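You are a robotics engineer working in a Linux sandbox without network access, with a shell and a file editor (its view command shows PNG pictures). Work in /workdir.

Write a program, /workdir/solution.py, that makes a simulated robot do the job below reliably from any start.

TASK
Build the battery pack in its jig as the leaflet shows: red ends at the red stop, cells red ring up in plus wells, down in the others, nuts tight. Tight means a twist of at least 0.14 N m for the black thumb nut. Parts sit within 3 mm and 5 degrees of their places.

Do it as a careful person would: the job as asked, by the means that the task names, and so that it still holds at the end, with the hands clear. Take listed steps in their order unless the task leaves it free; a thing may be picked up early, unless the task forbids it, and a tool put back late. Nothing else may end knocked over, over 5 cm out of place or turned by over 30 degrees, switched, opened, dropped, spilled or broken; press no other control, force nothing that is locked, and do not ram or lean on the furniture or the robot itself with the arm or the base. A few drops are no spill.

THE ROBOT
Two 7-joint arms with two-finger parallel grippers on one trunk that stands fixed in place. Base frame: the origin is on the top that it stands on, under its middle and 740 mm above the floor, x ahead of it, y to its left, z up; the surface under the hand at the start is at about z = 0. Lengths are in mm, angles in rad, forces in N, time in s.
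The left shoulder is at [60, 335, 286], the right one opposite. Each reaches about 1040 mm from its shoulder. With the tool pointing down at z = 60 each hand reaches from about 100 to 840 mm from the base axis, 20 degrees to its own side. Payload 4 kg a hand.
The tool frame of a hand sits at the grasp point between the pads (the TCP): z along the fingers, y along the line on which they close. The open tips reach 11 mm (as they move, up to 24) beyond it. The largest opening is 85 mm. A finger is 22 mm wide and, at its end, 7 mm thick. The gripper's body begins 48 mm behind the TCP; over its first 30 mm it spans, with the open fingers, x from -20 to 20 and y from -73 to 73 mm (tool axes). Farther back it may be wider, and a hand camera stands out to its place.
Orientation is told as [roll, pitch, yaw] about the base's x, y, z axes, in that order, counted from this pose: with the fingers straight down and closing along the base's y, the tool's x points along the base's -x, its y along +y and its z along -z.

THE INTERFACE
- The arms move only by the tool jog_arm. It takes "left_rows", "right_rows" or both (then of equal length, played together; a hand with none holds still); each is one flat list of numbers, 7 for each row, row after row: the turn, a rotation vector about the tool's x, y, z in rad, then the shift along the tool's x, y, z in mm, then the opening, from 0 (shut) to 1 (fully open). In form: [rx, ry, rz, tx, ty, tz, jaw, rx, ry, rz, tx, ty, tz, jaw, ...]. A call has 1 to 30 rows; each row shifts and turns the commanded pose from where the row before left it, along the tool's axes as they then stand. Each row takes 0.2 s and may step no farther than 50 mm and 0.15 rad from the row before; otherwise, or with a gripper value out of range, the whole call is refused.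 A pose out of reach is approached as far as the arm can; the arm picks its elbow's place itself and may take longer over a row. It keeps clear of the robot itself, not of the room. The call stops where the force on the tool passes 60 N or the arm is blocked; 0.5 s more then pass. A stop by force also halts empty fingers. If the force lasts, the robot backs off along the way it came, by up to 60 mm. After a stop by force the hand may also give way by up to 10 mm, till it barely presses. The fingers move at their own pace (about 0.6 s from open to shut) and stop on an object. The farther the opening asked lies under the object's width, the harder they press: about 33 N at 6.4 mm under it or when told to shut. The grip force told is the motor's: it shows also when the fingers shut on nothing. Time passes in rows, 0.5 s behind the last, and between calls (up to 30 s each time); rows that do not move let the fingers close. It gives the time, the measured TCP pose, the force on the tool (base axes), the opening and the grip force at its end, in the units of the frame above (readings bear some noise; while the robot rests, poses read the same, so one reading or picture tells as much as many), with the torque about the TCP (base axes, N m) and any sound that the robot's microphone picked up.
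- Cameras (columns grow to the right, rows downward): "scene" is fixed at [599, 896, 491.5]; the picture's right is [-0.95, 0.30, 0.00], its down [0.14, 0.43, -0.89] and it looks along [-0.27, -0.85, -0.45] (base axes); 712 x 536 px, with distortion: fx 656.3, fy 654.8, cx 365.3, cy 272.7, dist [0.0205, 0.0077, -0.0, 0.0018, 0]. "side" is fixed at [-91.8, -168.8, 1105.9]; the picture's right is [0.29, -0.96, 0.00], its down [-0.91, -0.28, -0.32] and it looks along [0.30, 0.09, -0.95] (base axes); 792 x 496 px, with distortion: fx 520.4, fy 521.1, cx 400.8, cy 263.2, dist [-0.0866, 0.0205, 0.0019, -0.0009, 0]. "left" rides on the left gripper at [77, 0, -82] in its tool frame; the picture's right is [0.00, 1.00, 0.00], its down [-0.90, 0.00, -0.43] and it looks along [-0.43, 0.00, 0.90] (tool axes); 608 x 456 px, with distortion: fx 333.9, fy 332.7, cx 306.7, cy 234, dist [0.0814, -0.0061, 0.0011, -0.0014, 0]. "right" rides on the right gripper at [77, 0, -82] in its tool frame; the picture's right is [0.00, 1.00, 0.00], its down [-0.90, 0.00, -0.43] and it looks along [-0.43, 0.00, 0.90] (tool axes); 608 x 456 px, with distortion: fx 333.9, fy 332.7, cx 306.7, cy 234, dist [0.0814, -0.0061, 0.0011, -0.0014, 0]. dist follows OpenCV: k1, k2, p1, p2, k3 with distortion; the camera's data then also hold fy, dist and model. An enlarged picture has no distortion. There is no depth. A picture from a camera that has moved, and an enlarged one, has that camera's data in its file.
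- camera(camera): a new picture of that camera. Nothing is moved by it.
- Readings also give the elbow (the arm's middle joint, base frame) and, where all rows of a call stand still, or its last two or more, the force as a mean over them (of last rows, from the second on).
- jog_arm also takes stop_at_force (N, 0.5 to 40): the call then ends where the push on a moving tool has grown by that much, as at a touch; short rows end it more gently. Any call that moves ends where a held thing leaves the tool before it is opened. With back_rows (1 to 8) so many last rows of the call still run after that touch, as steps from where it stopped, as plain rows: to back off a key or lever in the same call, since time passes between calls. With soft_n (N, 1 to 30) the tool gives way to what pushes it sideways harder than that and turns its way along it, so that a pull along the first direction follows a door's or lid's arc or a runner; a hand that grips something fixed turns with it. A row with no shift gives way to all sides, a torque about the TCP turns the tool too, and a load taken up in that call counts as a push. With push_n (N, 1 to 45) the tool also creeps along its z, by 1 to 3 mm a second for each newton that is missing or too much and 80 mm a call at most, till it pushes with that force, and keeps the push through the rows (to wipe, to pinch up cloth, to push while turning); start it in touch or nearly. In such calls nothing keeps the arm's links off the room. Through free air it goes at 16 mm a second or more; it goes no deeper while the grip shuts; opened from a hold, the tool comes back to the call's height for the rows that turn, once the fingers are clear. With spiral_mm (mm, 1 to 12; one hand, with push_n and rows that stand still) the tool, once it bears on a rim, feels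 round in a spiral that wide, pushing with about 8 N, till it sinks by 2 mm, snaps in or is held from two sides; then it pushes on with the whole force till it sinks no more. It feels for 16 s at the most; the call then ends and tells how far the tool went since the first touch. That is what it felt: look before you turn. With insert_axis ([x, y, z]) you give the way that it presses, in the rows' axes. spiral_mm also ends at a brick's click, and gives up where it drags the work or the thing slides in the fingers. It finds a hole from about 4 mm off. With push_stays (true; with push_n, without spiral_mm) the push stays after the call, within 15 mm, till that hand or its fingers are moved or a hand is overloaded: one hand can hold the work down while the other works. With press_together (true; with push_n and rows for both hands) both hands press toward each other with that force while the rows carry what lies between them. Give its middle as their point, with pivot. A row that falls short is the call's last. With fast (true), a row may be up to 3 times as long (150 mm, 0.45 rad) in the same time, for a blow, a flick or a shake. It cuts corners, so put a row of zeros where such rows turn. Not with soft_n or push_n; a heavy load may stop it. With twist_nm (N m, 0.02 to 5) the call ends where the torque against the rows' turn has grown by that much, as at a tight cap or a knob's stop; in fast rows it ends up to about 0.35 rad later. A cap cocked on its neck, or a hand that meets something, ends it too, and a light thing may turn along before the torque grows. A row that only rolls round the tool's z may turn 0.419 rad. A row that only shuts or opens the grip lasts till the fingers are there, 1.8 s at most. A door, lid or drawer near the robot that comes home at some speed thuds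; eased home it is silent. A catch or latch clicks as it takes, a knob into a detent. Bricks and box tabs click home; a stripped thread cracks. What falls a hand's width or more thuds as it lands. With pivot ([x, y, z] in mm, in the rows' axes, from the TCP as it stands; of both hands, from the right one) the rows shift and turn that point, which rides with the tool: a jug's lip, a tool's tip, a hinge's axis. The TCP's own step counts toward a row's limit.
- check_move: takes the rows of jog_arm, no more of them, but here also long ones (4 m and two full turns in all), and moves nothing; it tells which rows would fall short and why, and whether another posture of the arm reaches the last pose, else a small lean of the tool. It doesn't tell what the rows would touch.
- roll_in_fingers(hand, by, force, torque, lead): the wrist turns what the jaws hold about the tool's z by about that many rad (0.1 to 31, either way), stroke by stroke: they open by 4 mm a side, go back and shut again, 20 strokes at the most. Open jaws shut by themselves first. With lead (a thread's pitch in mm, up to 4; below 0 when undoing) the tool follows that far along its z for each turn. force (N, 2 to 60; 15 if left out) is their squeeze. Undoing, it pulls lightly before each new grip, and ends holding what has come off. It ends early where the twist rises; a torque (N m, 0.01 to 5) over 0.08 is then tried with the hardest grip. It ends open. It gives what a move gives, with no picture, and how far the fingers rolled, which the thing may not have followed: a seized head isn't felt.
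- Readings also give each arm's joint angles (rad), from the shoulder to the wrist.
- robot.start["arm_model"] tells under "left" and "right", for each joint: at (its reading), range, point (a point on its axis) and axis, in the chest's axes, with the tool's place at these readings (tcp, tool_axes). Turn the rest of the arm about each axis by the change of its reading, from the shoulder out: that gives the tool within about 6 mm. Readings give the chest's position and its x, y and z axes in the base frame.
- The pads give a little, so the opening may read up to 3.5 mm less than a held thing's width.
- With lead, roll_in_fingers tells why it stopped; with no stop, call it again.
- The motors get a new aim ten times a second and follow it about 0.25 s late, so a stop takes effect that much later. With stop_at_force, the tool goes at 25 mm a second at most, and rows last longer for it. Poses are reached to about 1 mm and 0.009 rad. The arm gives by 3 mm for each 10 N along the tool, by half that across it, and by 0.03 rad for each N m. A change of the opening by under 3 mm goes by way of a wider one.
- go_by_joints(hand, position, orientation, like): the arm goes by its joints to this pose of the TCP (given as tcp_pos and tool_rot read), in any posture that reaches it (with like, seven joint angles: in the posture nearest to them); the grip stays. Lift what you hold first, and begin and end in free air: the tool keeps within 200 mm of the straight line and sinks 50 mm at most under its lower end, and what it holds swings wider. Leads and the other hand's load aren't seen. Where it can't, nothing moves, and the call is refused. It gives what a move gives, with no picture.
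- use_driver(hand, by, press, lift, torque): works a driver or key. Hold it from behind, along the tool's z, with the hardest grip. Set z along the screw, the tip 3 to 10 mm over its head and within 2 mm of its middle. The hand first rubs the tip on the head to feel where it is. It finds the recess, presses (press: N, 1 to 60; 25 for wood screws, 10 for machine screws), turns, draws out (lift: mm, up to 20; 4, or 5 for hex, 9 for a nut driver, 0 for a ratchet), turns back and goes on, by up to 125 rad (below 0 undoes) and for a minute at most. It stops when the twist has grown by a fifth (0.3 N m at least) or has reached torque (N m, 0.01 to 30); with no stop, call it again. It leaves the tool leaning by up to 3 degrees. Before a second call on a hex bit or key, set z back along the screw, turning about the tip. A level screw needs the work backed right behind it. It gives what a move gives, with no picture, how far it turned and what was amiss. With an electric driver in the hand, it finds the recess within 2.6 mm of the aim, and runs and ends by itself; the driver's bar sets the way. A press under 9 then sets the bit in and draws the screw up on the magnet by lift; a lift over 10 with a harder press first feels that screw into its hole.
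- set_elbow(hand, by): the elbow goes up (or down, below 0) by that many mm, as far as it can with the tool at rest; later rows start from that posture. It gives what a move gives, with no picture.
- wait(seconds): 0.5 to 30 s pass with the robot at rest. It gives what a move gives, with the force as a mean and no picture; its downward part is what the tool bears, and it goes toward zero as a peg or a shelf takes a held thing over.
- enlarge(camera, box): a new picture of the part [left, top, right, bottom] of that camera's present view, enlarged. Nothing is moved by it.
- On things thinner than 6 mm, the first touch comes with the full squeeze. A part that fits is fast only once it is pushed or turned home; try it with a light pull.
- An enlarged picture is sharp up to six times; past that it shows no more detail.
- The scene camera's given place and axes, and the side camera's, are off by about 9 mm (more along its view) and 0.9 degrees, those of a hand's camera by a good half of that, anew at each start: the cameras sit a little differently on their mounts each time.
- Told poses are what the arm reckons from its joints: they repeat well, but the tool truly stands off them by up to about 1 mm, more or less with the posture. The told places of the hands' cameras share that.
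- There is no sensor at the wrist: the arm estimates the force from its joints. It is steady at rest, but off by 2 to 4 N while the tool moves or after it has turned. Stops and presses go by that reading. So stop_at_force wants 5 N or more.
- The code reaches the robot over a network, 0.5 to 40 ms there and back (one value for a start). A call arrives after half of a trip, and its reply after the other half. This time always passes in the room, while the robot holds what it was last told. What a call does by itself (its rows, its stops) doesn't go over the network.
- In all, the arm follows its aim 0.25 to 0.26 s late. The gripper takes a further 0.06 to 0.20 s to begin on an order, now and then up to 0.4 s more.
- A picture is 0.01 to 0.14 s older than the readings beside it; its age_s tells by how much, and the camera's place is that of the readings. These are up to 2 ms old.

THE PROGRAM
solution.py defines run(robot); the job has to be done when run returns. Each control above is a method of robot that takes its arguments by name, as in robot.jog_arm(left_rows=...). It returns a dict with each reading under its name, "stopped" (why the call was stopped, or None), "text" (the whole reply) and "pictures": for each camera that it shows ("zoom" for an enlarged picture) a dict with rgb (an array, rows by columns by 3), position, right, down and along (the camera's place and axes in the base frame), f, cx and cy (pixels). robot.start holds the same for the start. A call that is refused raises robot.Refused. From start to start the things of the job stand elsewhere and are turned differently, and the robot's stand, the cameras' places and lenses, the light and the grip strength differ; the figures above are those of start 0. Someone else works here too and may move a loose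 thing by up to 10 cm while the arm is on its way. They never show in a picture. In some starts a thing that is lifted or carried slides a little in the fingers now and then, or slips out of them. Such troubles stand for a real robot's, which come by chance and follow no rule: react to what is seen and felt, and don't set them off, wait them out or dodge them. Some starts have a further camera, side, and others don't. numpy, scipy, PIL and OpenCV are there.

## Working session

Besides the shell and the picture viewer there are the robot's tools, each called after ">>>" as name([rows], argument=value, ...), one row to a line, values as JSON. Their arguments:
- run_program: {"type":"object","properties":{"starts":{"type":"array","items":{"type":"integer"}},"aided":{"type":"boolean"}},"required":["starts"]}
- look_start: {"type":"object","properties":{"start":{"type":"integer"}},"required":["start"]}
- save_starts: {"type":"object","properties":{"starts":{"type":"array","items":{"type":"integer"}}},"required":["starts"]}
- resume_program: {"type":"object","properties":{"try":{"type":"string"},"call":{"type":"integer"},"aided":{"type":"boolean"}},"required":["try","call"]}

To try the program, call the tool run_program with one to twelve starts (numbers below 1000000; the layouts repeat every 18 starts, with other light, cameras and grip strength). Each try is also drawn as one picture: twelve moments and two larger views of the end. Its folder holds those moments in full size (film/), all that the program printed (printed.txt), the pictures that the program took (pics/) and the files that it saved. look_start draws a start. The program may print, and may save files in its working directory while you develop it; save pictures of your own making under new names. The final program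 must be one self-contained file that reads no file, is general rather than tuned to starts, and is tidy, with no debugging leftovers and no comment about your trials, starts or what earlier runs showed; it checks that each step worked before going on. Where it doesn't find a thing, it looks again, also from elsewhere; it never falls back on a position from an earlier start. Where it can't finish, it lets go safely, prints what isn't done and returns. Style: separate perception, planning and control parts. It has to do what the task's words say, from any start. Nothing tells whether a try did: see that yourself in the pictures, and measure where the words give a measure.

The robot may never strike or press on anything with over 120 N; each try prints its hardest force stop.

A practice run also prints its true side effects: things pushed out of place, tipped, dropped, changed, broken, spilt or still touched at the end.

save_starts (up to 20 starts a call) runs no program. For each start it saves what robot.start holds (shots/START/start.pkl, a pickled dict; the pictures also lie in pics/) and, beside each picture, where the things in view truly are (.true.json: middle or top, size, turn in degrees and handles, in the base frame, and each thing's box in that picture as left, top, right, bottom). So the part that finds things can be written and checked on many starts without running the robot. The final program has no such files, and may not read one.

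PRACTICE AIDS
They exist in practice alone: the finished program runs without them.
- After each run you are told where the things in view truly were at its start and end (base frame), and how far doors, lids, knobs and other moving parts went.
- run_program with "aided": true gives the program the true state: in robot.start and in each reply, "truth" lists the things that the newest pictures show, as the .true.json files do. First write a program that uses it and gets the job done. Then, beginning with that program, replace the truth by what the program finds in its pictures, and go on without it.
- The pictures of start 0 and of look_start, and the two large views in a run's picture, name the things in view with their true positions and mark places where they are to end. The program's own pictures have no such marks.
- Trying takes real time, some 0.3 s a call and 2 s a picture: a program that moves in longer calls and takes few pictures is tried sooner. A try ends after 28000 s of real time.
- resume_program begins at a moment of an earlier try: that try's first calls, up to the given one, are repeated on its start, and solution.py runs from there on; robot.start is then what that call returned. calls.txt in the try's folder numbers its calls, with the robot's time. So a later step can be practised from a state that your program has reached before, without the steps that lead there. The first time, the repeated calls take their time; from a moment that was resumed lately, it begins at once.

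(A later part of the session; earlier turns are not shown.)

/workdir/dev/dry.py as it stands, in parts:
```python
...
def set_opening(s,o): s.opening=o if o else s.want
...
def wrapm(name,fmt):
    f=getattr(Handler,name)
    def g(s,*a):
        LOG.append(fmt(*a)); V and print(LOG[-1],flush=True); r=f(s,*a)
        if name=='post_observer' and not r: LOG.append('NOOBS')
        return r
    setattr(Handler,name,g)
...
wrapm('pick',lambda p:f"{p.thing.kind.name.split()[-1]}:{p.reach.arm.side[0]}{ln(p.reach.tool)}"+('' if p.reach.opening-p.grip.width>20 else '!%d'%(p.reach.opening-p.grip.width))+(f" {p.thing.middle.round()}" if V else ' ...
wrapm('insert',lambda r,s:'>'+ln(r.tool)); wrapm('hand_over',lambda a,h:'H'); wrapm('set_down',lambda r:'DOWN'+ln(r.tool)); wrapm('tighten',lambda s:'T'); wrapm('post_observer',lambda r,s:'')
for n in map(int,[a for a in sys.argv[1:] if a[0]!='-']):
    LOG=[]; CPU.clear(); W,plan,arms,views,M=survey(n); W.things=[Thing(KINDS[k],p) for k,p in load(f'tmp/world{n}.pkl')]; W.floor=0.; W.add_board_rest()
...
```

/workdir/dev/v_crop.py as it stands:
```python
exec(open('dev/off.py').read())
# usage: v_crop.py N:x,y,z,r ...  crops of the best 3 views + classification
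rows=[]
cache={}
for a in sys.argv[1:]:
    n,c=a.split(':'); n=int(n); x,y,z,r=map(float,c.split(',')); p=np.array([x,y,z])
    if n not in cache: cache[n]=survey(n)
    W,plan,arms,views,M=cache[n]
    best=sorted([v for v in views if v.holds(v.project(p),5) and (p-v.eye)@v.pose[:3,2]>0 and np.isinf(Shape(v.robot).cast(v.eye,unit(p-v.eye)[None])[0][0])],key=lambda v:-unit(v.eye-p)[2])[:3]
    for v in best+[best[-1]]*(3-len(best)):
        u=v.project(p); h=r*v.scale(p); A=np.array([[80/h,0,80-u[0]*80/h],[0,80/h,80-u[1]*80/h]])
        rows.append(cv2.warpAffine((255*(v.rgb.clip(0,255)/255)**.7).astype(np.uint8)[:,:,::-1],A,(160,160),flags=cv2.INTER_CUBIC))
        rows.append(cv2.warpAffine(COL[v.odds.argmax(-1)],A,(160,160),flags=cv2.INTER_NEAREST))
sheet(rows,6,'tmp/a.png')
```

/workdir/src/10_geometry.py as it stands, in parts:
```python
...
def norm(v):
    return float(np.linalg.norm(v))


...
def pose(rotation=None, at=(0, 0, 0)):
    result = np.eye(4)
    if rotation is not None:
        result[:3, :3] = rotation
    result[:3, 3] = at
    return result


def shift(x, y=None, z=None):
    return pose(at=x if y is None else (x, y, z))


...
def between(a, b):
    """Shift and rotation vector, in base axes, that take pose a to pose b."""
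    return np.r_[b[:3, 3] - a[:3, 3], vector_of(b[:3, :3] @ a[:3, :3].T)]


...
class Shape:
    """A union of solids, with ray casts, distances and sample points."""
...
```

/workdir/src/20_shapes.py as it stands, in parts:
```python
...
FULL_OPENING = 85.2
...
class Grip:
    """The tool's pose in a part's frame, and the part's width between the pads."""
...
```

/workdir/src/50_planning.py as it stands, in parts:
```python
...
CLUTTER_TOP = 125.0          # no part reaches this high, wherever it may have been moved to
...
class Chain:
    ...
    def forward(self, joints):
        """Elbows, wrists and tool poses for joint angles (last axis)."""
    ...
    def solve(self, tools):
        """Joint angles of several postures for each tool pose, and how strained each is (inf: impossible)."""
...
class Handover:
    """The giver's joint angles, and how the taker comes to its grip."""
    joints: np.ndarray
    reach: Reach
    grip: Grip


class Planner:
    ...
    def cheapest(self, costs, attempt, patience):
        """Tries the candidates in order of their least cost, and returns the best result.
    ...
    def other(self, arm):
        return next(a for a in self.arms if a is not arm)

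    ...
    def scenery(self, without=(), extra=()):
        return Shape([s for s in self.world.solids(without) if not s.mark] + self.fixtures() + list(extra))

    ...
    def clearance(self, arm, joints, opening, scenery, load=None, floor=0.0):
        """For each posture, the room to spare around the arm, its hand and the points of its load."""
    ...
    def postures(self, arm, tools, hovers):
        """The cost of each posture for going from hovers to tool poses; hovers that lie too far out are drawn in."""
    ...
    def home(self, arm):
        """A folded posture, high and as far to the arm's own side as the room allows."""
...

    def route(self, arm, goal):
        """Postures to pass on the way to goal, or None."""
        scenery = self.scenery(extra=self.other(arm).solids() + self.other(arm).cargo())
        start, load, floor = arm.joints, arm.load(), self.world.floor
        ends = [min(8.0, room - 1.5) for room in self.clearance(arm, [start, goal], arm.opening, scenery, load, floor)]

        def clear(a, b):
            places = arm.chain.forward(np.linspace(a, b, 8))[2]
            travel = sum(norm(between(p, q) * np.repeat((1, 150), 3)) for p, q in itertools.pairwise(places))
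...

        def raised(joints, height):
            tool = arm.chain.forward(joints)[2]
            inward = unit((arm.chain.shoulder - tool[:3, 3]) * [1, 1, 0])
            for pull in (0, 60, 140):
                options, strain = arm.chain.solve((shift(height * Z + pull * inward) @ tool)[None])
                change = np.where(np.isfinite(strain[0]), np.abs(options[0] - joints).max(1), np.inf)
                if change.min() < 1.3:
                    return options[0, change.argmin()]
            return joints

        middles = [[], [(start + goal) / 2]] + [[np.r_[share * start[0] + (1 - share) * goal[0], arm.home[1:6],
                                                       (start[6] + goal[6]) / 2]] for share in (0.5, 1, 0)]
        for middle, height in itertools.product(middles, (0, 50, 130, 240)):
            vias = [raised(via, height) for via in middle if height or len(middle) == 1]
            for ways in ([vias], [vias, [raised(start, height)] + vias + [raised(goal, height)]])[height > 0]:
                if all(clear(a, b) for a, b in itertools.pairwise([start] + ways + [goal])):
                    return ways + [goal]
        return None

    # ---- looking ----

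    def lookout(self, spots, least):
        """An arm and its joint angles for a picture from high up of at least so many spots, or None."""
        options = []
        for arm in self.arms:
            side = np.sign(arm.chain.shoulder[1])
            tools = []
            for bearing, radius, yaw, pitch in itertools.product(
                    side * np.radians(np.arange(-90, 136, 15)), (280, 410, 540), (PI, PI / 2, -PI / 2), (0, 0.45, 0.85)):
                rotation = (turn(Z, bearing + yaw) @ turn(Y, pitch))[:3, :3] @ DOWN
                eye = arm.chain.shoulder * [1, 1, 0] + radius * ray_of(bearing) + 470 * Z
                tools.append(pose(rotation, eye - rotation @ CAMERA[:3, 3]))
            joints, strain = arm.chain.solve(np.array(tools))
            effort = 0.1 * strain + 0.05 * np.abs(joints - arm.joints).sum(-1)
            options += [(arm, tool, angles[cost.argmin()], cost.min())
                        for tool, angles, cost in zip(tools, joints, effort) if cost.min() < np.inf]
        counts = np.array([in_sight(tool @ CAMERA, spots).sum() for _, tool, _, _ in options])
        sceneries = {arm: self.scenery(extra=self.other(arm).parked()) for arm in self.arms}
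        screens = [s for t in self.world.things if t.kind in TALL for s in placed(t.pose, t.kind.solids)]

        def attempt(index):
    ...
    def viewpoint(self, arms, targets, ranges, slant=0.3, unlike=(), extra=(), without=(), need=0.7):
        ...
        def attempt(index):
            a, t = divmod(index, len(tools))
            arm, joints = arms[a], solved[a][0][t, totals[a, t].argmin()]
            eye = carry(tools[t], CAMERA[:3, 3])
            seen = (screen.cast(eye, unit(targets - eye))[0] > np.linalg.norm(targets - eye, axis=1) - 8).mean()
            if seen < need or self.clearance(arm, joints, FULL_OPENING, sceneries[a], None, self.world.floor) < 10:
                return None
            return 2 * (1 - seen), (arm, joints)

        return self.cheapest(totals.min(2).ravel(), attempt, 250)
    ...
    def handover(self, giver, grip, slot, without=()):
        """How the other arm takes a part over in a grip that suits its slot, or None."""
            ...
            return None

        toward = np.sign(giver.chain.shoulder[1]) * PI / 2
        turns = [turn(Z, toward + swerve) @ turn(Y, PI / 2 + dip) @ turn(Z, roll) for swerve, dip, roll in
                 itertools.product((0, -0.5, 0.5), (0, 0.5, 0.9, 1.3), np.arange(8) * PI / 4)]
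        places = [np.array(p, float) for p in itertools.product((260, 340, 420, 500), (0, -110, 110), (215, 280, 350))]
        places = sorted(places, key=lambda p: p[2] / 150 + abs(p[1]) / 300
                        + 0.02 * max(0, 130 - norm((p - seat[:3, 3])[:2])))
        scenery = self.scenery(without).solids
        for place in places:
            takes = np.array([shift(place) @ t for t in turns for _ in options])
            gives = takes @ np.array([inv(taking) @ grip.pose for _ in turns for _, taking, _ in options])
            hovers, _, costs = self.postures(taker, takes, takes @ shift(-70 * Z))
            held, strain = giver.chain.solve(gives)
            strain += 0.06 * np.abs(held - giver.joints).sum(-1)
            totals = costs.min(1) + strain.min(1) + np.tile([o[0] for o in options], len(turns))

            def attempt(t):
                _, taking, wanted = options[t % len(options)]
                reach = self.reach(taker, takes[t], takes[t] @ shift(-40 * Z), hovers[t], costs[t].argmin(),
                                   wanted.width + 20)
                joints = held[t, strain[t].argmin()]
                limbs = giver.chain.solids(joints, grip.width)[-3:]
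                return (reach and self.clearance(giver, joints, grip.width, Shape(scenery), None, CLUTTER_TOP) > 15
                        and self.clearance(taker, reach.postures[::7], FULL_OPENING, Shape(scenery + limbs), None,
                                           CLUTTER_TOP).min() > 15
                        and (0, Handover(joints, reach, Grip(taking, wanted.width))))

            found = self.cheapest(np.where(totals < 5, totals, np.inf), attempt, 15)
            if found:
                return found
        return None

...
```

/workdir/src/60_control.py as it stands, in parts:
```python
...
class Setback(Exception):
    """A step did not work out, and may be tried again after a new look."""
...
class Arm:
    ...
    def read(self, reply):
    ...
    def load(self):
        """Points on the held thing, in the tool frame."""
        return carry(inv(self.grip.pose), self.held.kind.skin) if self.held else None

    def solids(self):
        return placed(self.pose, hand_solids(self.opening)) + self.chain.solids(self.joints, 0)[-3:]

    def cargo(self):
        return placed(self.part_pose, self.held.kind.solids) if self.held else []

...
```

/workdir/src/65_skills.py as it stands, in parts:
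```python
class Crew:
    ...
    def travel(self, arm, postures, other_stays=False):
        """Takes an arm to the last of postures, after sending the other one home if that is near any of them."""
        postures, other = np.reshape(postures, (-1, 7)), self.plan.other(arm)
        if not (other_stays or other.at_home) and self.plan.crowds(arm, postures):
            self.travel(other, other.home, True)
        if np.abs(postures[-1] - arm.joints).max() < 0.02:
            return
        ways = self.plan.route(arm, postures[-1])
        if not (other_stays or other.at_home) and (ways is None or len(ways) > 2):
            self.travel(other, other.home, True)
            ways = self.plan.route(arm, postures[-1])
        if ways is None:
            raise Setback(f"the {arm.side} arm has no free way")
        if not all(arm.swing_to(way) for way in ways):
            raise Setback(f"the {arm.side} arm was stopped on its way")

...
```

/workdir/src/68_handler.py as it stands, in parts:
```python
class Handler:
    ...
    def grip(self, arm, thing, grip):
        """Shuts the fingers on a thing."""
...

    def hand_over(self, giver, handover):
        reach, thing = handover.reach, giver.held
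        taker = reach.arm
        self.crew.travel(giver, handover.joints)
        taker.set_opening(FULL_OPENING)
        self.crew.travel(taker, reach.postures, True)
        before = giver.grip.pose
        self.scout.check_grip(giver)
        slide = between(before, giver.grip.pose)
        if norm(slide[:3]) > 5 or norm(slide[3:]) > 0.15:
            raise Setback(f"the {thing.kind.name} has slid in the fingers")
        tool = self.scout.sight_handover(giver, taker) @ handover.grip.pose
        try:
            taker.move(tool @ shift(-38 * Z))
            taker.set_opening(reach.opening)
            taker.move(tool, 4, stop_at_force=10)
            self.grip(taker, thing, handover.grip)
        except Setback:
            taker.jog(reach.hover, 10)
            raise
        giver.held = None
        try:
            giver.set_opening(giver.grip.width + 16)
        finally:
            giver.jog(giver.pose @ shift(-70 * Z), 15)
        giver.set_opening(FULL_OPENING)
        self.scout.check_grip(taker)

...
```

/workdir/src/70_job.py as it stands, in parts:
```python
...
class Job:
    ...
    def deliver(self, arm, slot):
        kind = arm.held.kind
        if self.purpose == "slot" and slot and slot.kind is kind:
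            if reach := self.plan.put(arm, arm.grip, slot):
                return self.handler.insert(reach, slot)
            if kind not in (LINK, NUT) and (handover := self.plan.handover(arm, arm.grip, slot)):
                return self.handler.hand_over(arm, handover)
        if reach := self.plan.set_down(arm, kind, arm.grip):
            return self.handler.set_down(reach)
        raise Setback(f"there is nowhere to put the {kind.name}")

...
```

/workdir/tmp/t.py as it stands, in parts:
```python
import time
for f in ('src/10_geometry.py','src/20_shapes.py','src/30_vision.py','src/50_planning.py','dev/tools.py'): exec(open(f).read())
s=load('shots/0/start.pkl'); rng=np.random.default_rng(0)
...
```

```bash
cd /workdir && cat > dev/all_dry.sh <<'P'
export OMP_NUM_THREADS=1; cd /workdir; (timeout 550 python3 dev/dry.py 0 1 2 3 4 5 6 7 8 > tmp/y1.txt 2>&1 & timeout 550 python3 dev/dry.py 9 10 11 12 13 14 15 16 17 > tmp/y2.txt 2>&1; wait); cat tmp/y1.txt tmp/y2.txt | uniq -c | cut -c6-420
P
bash dev/all_dry.sh
```

```text
 1 0 DONE 11s case:r > cell:l > cell:l > cell:l > cell:l H > cell:l H > cell:l H > frame:r > link:l > link:l > link:l/31 DOWN/44 link:r > board:l > cover:l > nut:r > nut:r > T T {'supply': 5, 'swing': 306}
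 1 1 DONE 20s frame:l DOWN cell:l/36 DOWN/45 case:l > cell:l > cell:l > cell:l > cell:l H > cell:l H > cell:l H > frame:r > link:l > link:r > link:r/13 > board:l > cover:l > nut:r/30 DOWN/29 nut:r > nut:r/30 DOWN/29 nut:r > T T {'grasp': 6, 'set_down': 5, 'swing': 332, 'supply': 12}
 1 2 DONE 17s case:r > cell:r > cell:l > cell:l > cell:l H > cell:l H > cell:r H > frame:r > link:l > link:l > link:l/19 >/15 board:l > cover:l > nut:r > nut:r/30 DOWN/30 nut:r > T T {'grasp': 5, 'supply': 10, 'swing': 290}
 1 3 DONE 11s case:r > cell:l > cell:l > cell:l > cell:l H > cell:r H > cell:l H > frame:r > link:l > link:r > link:l/44 DOWN/44 link:r > board:l > cover:l > nut:r > nut:r/15 DOWN/15 nut:r > T T {'supply': 5, 'swing': 298}
 4 link 2: the left arm has no free way
 1 4 DONE 15s case:l > cell:l > cell:l > cell:l > cell:l H > cell:l H > cell:l H > frame:r > link:l > link:r/14 >/15 >/15 >/15 >/15 DOWN/14 link:r > link:l/14 DOWN/15 link:l > board:l > cover:r > nut:r > nut:l/14 DOWN/15 nut:l > T T {'supply': 6, 'swing': 331}
 2 a cell, ring up, in well 5: the left arm has no free way
 1 5 DONE 86s case:l/13 >/15 cell:l > cell:r > cell:r > > > cell:r/14 H > cell:r/13 H > cell:r/14 H > frame:l/14 >/15 link:l > link:l > link:r/29 >/30 board:l/15 >/14 cover:r > nut:l > nut:l > T T {'put': 4, 'supply': 75, 'swing': 369, 'handover': 78}
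 4 a cell, ring up, in well 5: the right arm has no free way
 3 a cell, ring down, in well 4: the left arm has no free way
 1 a cell, ring down, in well 4: the right arm has no free way
 6 link 1: the right arm has no free way
 8 link 2: the right arm has no free way
 4 link 3: the right arm has no free way
14 the nut at the white end: no hand can take the thumb nut
 1 6 UNDONE 81s frame:l DOWN case:r > cell:r > cell:r > cell:l > > > > DOWN cell:l > cell:l H > cell:r H H H H > DOWN cell:r > cell:r/15 H > frame:l > link:l > > > > DOWN link:l > > > link:l > > > > DOWN link:l > > > > DOWN link:l > link:l > > > > DOWN link:r > board:r > cover:r > nut:r/30 DOWN/29 nut:r > {'grasp': 22, 'set_down': 15, 'route': 10, 'swing': 512, 'supply': 39, 'handover': 28}
 1 7 DONE 12s link:l DOWN case:r > cell:l > cell:l > cell:l > cell:l H > cell:l H > cell:l H > frame:r > link:r > link:r > link:r > board:l > cover:l > nut:r > nut:r > T T {'swing': 318, 'supply': 5, 'handover': 5}
 1 8 DONE 12s case:r > cell:l > cell:l > cell:l > cell:r H > cell:r H > cell:l H > frame:l > link:l > link:r > link:r > board:l > cover:l > nut:r > nut:l/44 DOWN/44 nut:r > T T {'supply': 5, 'swing': 327}
 1 9 DONE 17s frame:l DOWN case:r > cell:l > cell:l > cell:l > cell:l H > cell:l H > cell:l H > frame:r > link:l > link:l > link:l/30 DOWN/29 link:r/29 DOWN/49 link:l > board:l > cover:l > nut:l > nut:r/30 DOWN/29 nut:r > T T {'grasp': 5, 'swing': 388, 'supply': 8}
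 3 a cell, ring down, in well 4: the right arm has no free way
 1 10 DONE 16s link:l DOWN case:l > cell:l > cell:l > cell:l > cell:l H > cell:r H > > > > cell:l H > frame:l > link:l > link:l > link:l > board:l > cover:r > nut:r > nut:l/15 DOWN/15 nut:l > T T {'grasp': 5, 'swing': 299, 'supply': 7}
 1 11 DONE 17s frame:l DOWN case:r > cell:r > cell:r > cell:r > cell:l H > cell:r H > cell:l H > frame:r > link:l/14 >/15 link:l > link:r/29 >/30 board:r!14 > cover:r > nut:r > nut:l > T T {'swing': 333, 'supply': 10, 'handover': 8}
 1 12 DONE 16s link:r/15 DOWN/14 case:r > cell:l > cell:l > cell:l > cell:l H > cell:l H > cell:l/15 H > frame:r > link:r > link:l > link:l/14 >/15 board:l > cover:l > nut:r > nut:r/14 DOWN/15 nut:r > T T {'swing': 276, 'supply': 8, 'handover': 5}
 1 a cell, ring down, in well 6: the right arm has no free way
 1 13 DONE 16s link:r DOWN case:l > cell:l > cell:l > cell:l > cell:l H > cell:l H > cell:l/15 H H > frame:r > link:r > link:l > link:l > board:l > cover:l > nut:r/14 DOWN/14 nut:r > nut:r/15 DOWN/15 nut:r > T T {'grasp': 5, 'swing': 352, 'supply': 9, 'handover': 4}
 1 14 DONE 13s cell:l DOWN case:l > cell:l > cell:l > cell:l > cell:l H > cell:l H > cell:r H > frame:r > link:l > link:l > link:r/14 >/15 board:r > cover:l > nut:l > nut:l/29 DOWN/30 nut:r > T T {'swing': 334, 'supply': 7, 'handover': 6}
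 3 a cell, ring down, in well 6: the right arm has no free way
 1 15 DONE 17s case:r > cell:l > cell:l > cell:l > cell:l H > cell:l H > cell:r H > > > > frame:l/15 > link:r > link:r > link:l/30 DOWN/49 link:l > board:l > cover:l/17 >/14 nut:r/30 DOWN/29 nut:r > nut:l/44 DOWN/44 nut:r > T T {'supply': 9, 'swing': 359, 'set_down': 5}
 3 a cell, ring down, in well 4: the right arm has no free way
 1 16 DONE 18s frame:r DOWN case:r > cell:l > cell:l > cell:l > cell:l H > cell:r H > > > > cell:l H > frame:r > link:l > link:l > link:l!9 > board:l > cover:l > nut:l/14 DOWN/14 nut:l > nut:l DOWN/29 nut:l > T T {'swing': 356, 'supply': 8, 'handover': 5}
 1 17 DONE 14s case:r > cell:r > cell:r > cell:r > cell:l H > cell:r H > cell:l H > frame:r > link:l/14 >/14 link:l > link:l/30 DOWN/49 link:r > board:r > cover:r/12 >/14 nut:r > nut:l > T T {'supply': 7, 'swing': 341, 'handover': 7}
```

```bash
cd /workdir && python3 - <<'P'
s=open('dev/dry.py').read()
s=s.replace("for n in map(int,[a for","""_r=Planner.route
def route(s,arm,goal):
    r=_r(s,arm,goal)
    if r is None and '-r' in sys.argv:
        o=s.other(arm); sc=s.scenery(extra=o.solids()+o.cargo()); J=np.linspace(arm.joints,goal,9)
        print('NOROUTE',arm.side,arm.joints,goal,arm.pose[:3,3].round(),arm.chain.forward(goal)[2][:3,3].round(),'other',o.at_home,o.pose[:3,3].round(),'\\n  all',s.clearance(arm,J,arm.opening,sc,arm.load()).round(),'other',s.clearance(arm,J,arm.opening,Shape(o.solids()),arm.load()).round(),'room',s.clearance(arm,J,arm.opening,Shape([]),arm.load()).round(),flush=True)
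    return r
Planner.route=route
for n in map(int,[a for""")
open('dev/dry.py','w').write(s)
P
export OMP_NUM_THREADS=1; (python3 dev/dry.py 4 10 13 15 16 -r | grep -A1 NOROUTE | uniq | awk 'NR<=22' > tmp/y1.txt &  python3 dev/dry.py 6 -r | grep -A1 NOROUTE | awk 'NR%12<3 && NR<60' > tmp/y2.txt; wait); cat tmp/y1.txt; echo; cat tmp/y2.txt
```

```text
NOROUTE left [-1.4   0.04  0.    1.52 -0.    1.58  0.  ] [0.64 0.43 0.   1.41 0.12 1.58 0.4 ] [117. 655. 400.] [400. 124. 288.] other False [360. 191. 178.] 
  all [38. 38. 38. 38. 38. 36. -1. -6. 26.] other [38. 38. 38. 38. 38. 36. -1. -6. 26.] room [38. 38. 38. 38. 38. 38. 38. 38. 38.]
--
NOROUTE left [-1.4   0.04  0.    1.52 -0.    1.58  0.  ] [0.64 0.43 0.   1.41 0.12 1.58 0.4 ] [117. 655. 400.] [400. 124. 288.] other False [360. 191. 178.] 
  all [38. 38. 38. 38. 38. 36. -1. -6. 26.] other [38. 38. 38. 38. 38. 36. -1. -6. 26.] room [38. 38. 38. 38. 38. 38. 38. 38. 38.]
--
NOROUTE left [-1.4   0.04  0.    1.52 -0.    1.58  0.  ] [0.64 0.43 0.   1.41 0.12 1.58 0.4 ] [117. 655. 400.] [400. 124. 288.] other False [360. 191. 178.] 
  all [38. 38. 38. 38. 38. 36. -1. -6. 26.] other [38. 38. 38. 38. 38. 36. -1. -6. 26.] room [38. 38. 38. 38. 38. 38. 38. 38. 38.]
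--
NOROUTE left [-1.4   0.04  0.    1.52 -0.    1.58  0.  ] [0.64 0.43 0.   1.41 0.12 1.58 0.4 ] [117. 655. 400.] [400. 124. 288.] other False [360. 191. 178.] 
  all [38. 38. 38. 38. 38. 36. -1. -6. 26.] other [38. 38. 38. 38. 38. 36. -1. -6. 26.] room [38. 38. 38. 38. 38. 38. 38. 38. 38.]
--
NOROUTE right [-0.57  0.98 -0.    1.91 -1.02  1.7   1.62] [-0.35  0.04 -0.    1.52  0.    1.58  0.  ] [ 420. -250.  215.] [ 370. -443.  400.] other False [ 420. -110.  215.] 
  all [-22. -22. -17.  -7.   7.  25.  38.  38.  38.] other [-22. -22. -17.  -7.   7.  25.  38.  38.  38.] room [-22. -22. -17.  -7.   7.  25.  38.  38.  38.]
--
NOROUTE right [-0.57  0.98 -0.    1.91 -1.02  1.7   1.62] [-0.35  0.04 -0.    1.52  0.    1.58  0.  ] [ 420. -250.  215.] [ 370. -443.  400.] other False [ 420. -110.  215.] 
  all [-22. -22. -17.  -7.   7.  25.  38.  38.  38.] other [-22. -22. -17.  -7.   7.  25.  38.  38.  38.] room [-22. -22. -17.  -7.   7.  25.  38.  38.  38.]
--
NOROUTE right [-0.57  0.98 -0.    1.91 -1.02  1.7   1.62] [-0.35  0.04 -0.    1.52  0.    1.58  0.  ] [ 420. -250.  215.] [ 370. -443.  400.] other False [ 420. -110.  215.] 
  all [-22. -22. -17.  -7.   7.  25.  38.  38.  38.] other [-22. -22. -17.  -7.   7.  25.  38.  38.  38.] room [-22. -22. -17.  -7.   7.  25.  38.  38.  38.]
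--
NOROUTE right [-0.57  0.98 -0.    1.91 -1.02  1.7   1.62] [-0.35  0.04 -0.    1.52  0.    1.58  0.  ] [ 420. -250.  215.] [ 370. -443.  400.] other False [ 420. -110.  215.] 

NOROUTE right [-0.7   0.04 -0.    1.52 -0.    1.58  0.  ] [ 1.41  0.21 -0.    2.03  0.6   1.21  0.9 ] [ 313. -542.  400.] [264. -85. 246.] other False [ 376. -150.  215.] 
  all [ 38.  38.  38.  38. -38. -88. -77. -17.  29.] other [ 38.  38.  38.  38. -38. -88. -77. -17.  38.] room [38. 38. 38. 38. 38. 38. 38. 38. 38.]
--
NOROUTE left [-0.    0.04  0.    1.52  0.    1.58  0.  ] [ 0.21  0.97  0.    2.37  1.37 -1.61  0.98] [390. 330. 400.] [340. -40. 215.] other False [ 340. -180.  215.] 
  all [  36.  -26.  -86. -101.  -63.   -2.  -26.   21.   38.] other [  36.  -26.  -86. -101.  -63.   31.   38.   38.   38.] room [  36.  -26.  -86. -101.  -63.   31.   38.   38.   38.]
--
NOROUTE right [-0.7   0.04 -0.    1.52 -0.    1.58  0.  ] [ 1.45  0.34 -0.    2.2   0.84  1.19  0.6 ] [ 313. -542.  400.] [ 297. -129.  220.] other False [ 438. -212.  176.] 
  all [ 38.  38.  38.  -3. -61. -80. -53.   4.  13.] other [ 38.  38.  38.  -3. -61. -80. -53.   4.  38.] room [38. 38. 38. 38. 38. 38. 38. 38. 38.]
--
NOROUTE right [-0.7   0.04 -0.    1.52 -0.    1.58  0.  ] [ 1.45  0.34 -0.    2.2   0.84  1.19  0.6 ] [ 313. -542.  400.] [ 297. -129.  220.] other False [ 438. -212.  176.] 
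  all [ 38.  38.  38.  -3. -61. -80. -53.   4.  13.] other [ 38.  38.  38.  -3. -61. -80. -53.   4.  38.] room [38. 38. 38. 38. 38. 38. 38. 38. 38.]
--
NOROUTE right [-0.45  0.37 -0.    1.75 -0.55  1.35 -0.9 ] [ 1.31  0.16 -0.    2.06  0.63  1.18  0.99] [ 439. -339.  257.] [ 292. -111.  257.] other False [ 403. -177.  176.] 
  all [ 38.   3. -13. -39. -94. -96. -67. -22.  33.] other [ 38.   3. -13. -39. -94. -96. -67. -22.  33.] room [38. 38. 38. 38. 38. 38. 38. 38. 38.]
```

```bash
cd /workdir && python3 - <<'P'
s=open('src/50_planning.py').read()
a=s.index("    def route(self"); b=s.index("        def raised(")
s=s[:a]+'''    def route(self, arm, goal, thorough=False):
        """Postures to pass on the way to goal, or None."""
        scenery = self.scenery(extra=self.other(arm).solids() + self.other(arm).cargo())
        start, load, floor = arm.joints, arm.load(), self.world.floor
        ends = [min(8.0, room - 1.5) for room in self.clearance(arm, [start, goal], arm.opening, scenery, load, floor)]

        def clear(a, b):
            places = arm.chain.forward(np.linspace(a, b, 8))[2]
            travel = sum(norm(between(p, q) * np.repeat((1, 150), 3)) for p, q in itertools.pairwise(places))
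            shares = np.linspace(0, 1, int(travel / 30) + 3)
            for share in shares[np.argsort(np.abs(shares - 0.5))]:
                wanted = min([8.0] + [room for end, room in zip((start, goal), ends) for tip, gone in ((a, share), (b, 1 - share))
                                      if tip is end and gone * travel < 120 - 6 * min(room, 0)])
                if self.clearance(arm, a + share * (b - a), arm.opening, scenery, load, floor)[0] < wanted:
                    return False
            return True

'''+s[b:]
s=s.replace('''                    return ways + [goal]
        return None
''','''                    return ways + [goal]
        return self.explore(arm, goal, clear) if thorough else None

    def explore(self, arm, goal, clear):
        """A route through random postures, grown from both of its ends."""
        trees = [[(arm.joints, [arm.joints])], [(goal, [goal])]]
        for attempt in range(500):
            growing, waiting = trees[attempt % 2], trees[1 - attempt % 2]
            blend = self.random.dirichlet((1, 1, 1)) @ [arm.joints, goal, np.r_[goal[0], arm.home[1:]]]
            aim = np.clip(blend + self.random.normal(size=7) * [0.6, 0.35, 0.3, 0.5, 0.5, 0.5, 0.4],
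                          arm.chain.low + 0.25, arm.chain.high - 0.25)
            node, path = min(growing, key=lambda entry: norm(entry[0] - aim))
            step = node + (aim - node) * min(1.0, 0.8 / norm(aim - node))
            if step[3] > 0.3 and clear(node, step):
                growing.append((step, path + [step]))
                node, rest = min(waiting, key=lambda entry: norm(entry[0] - step))
                if clear(step, node):
                    ways = (path + [step] + rest[::-1])[::1 - 2 * (attempt % 2)]
                    for k in reversed(range(1, len(ways) - 1)):
                        if clear(ways[k - 1], ways[k + 1]):
                            del ways[k]
                    return ways[1:]
        return None
''')
s=s.replace('''            return 2 * (1 - seen), (arm, joints)
''','''            ways = self.route(arm, joints) if extra else [joints]
            return ways and (2 * (1 - seen) + 0.2 * (len(ways) - 1), (arm, joints))
''')
a=s.index("            held, strain = giver.chain.solve(gives)"); b=s.index("            found = self.cheapest(np.where(totals < 5")
s=s[:a]+'''            aways, _, strain = self.postures(giver, gives, gives @ shift(-70 * Z))
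            totals = costs.min(1) + strain.min(1) + np.tile([o[0] for o in options], len(turns))

            def attempt(t):
                _, taking, wanted = options[t % len(options)]
                take = self.reach(taker, takes[t], takes[t] @ shift(-40 * Z), hovers[t], costs[t].argmin(),
                                  wanted.width + 20)
                give = self.reach(giver, gives[t], gives[t] @ shift(-40 * Z), aways[t], strain[t].argmin(),
                                  grip.width + 16)
                if not (take and give):
                    return None
                limbs = giver.chain.solids(give.postures[0], grip.width)[-3:]
                return all(self.clearance(reach.arm, reach.postures[::7], FULL_OPENING, shape, None, CLUTTER_TOP).min() > 15
                           for reach, shape in ((give, scenery), (take, scenery), (take, Shape(limbs)))
                           ) and (0, Handover(give, take, Grip(taking, wanted.width)))

'''+s[b:]
s=s.replace("        scenery = self.scenery(without).solids\n","        scenery = self.scenery(without)\n")
s=s.replace('''    """The giver's joint angles, and how the taker comes to its grip."""
    joints: np.ndarray
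    reach: Reach
''','''    """Where the giver holds a part out, and how the taker comes to its grip."""
    give: Reach
    take: Reach
''')
open('src/50_planning.py','w').write(s)
s=open('src/68_handler.py').read()
s=s.replace('''    def hand_over(self, giver, handover):
        reach, thing = handover.reach, giver.held
        taker = reach.arm
        self.crew.travel(giver, handover.joints)
''','''    def hand_over(self, handover):
        giver, reach = handover.give.arm, handover.take
        taker, thing = reach.arm, giver.held
        self.crew.travel(giver, handover.give.postures[0])
''').replace("giver.set_opening(giver.grip.width + 16)","giver.set_opening(handover.give.opening)")
open('src/68_handler.py','w').write(s)
s=open('src/70_job.py').read()
s=s.replace("self.handler.hand_over(arm, handover)","self.handler.hand_over(handover)")
open('src/70_job.py','w').write(s)
s=open('src/65_skills.py').read()
s=s.replace('''        if ways is None:
            raise Setback(f"the {arm.side} arm has no free way")''','''        ways = ways or self.plan.route(arm, postures[-1], thorough=True)
        if ways is None:
            raise Setback(f"the {arm.side} arm has no free way")''')
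open('src/65_skills.py','w').write(s)
s=open('dev/dry.py').read()
s=s.replace("wrapm('hand_over',lambda a,h:'H')","wrapm('hand_over',lambda h:'H')").replace("def route(s,arm,goal):\n    r=_r(s,arm,goal)\n    if r is None and","def route(s,arm,goal,thorough=False):\n    r=_r(s,arm,goal,thorough)\n    if thorough: LOG.append('RRT%d'%len(r or []))\n    if r is None and thorough and")
open('dev/dry.py','w').write(s)
P
bash dev/all_dry.sh | grep -v "^ 1 [0-37-9] \|^ 1 1[1247] "; OMP_NUM_THREADS=1 python3 dev/v_crop.py 6:130,60,6,200 2>&1 | tail -1; python3 -c "
import pickle,numpy as np
print([(k,p[:3,3].round()) for k,p in pickle.load(open('tmp/world6.pkl','rb'))])"
```

```text
 1 4 DONE 18s case:l > cell:l > cell:l > cell:l > cell:l H > cell:l H > cell:l H > frame:r > link:l > link:r/14 >/15 link:l/14 DOWN/15 link:l > board:l > cover:r > nut:r > nut:l/14 DOWN/15 nut:l > T T {'supply': 8, 'route': 5, 'swing': 302, 'handover': 6}
 1 5 DONE 138s case:l/13 >/15 cell:l > cell:r > cell:r > cell:r/14 H > cell:r/13 H > cell:r/14 H > frame:l/14 >/15 link:l > link:l > link:r/29 >/30 board:l/15 >/14 cover:r > nut:l > nut:l > T T {'put': 4, 'supply': 121, 'route': 7, 'swing': 379, 'viewpoint': 5, 'handover': 127}
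14 the nut at the white end: no hand can take the thumb nut
 1 6 UNDONE 82s frame:l DOWN case:r > cell:r > cell:r > cell:l > cell:l H > cell:r RRT3 DOWN cell:l H > cell:r/15 RRT3 H > frame:l > link:l > link:l > link:l > board:r > cover:r > nut:r/30 DOWN/29 nut:r > {'grasp': 19, 'set_down': 10, 'route': 9, 'swing': 367, 'supply': 51, 'viewpoint': 6, 'handover': 40}
 1 10 DONE 20s link:l DOWN case:l > cell:l > cell:l > cell:l > cell:l H > cell:r H > cell:l H > frame:l > link:l > link:l > link:l > board:l > cover:r > nut:r > nut:l/15 DOWN/15 nut:l > T T {'grasp': 4, 'route': 4, 'swing': 269, 'supply': 9, 'handover': 6}
 1 13 DONE 25s link:r DOWN case:l > cell:l > cell:l > cell:l > cell:l H > cell:l H > cell:l/15 H > frame:r > link:r > link:l > link:l > board:l > cover:l > nut:r/14 DOWN/14 nut:r > nut:r/15 DOWN/15 nut:r > T T {'grasp': 6, 'swing': 335, 'supply': 13, 'handover': 9}
 1 15 DONE 20s case:r > cell:l > cell:l > cell:l > cell:l H > cell:l H > cell:r H > frame:l/15 > link:r > link:r > link:l/30 DOWN/49 link:l > board:l > cover:l/17 >/14 nut:r/30 DOWN/29 nut:r > nut:l/44 DOWN/44 nut:r > T T {'supply': 10, 'route': 5, 'swing': 319, 'handover': 6}
 1 16 DONE 19s frame:r DOWN case:r > cell:l > cell:l > cell:l > cell:l H > cell:r H > cell:l H > frame:r > link:l > link:l > link:l!9 > board:l > cover:l > nut:l/14 DOWN/14 nut:l > nut:l DOWN/29 nut:l > T T {'swing': 318, 'supply': 9, 'handover': 9}
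[('leaflet', array([648.,   5.,  18.])), ('bin', array([216., 458.,  -0.])), ('cell holder', array([236.,  26.,  -0.])), ('parts holder', array([ 521., -463.,   -0.])), ('jig', array([ 403., -176.,   -0.])), ('cell case', array([ 681., -437.,    6.])), ('pack cover', array([ 429., -607.,    6.])), ('cell frame', array([ 444., -216.,    8.])), ('balance board', array([ 491., -478.,   19.])), ('wire reel', array([1044., -322.,    0.])), ('cell', array([ 77., 146.,   0.])), ('cell', array([103., 179.,   0.])), ('cell', array([236., -47.,   6.])), ('cell', array([310., 100.,   6.])), ('cell', array([162.,   2.,   6.])), ('cell', array([322.,  48.,   6.])), ('cell link', array([ 197., -238.,   -0.])), ('cell link', array([494., -59.,  -0.])), ('cell link', array([350., 127.,   4.])), ('thumb nut', array([117., -23.,   6.])), ('thumb nut', array([67., 43.,  0.]))]
```

```bash
cd /workdir && wc -l src/*.py && cat dev/build.sh
```

```text
   281 src/10_geometry.py
   234 src/20_shapes.py
   264 src/30_vision.py
   147 src/40_world.py
   334 src/45_detection.py
   544 src/50_planning.py
   157 src/60_control.py
   209 src/65_skills.py
   237 src/68_handler.py
   127 src/70_job.py
  2534 total
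#!/bin/bash
# usage: dev/build.sh [extra files]  -> solution.py
cd /workdir; python3 - "$@" <<'P'
import sys,glob
fs=[f for f in sorted(glob.glob('src/*.py')) if not (len(sys.argv)>1 and sys.argv[1].startswith('dev/exp') and '70_' in f)]+sys.argv[1:]
open('solution.py','w').write('\n\n\n'.join(open(f).read().strip('\n') for f in fs)+'\n')
P
```

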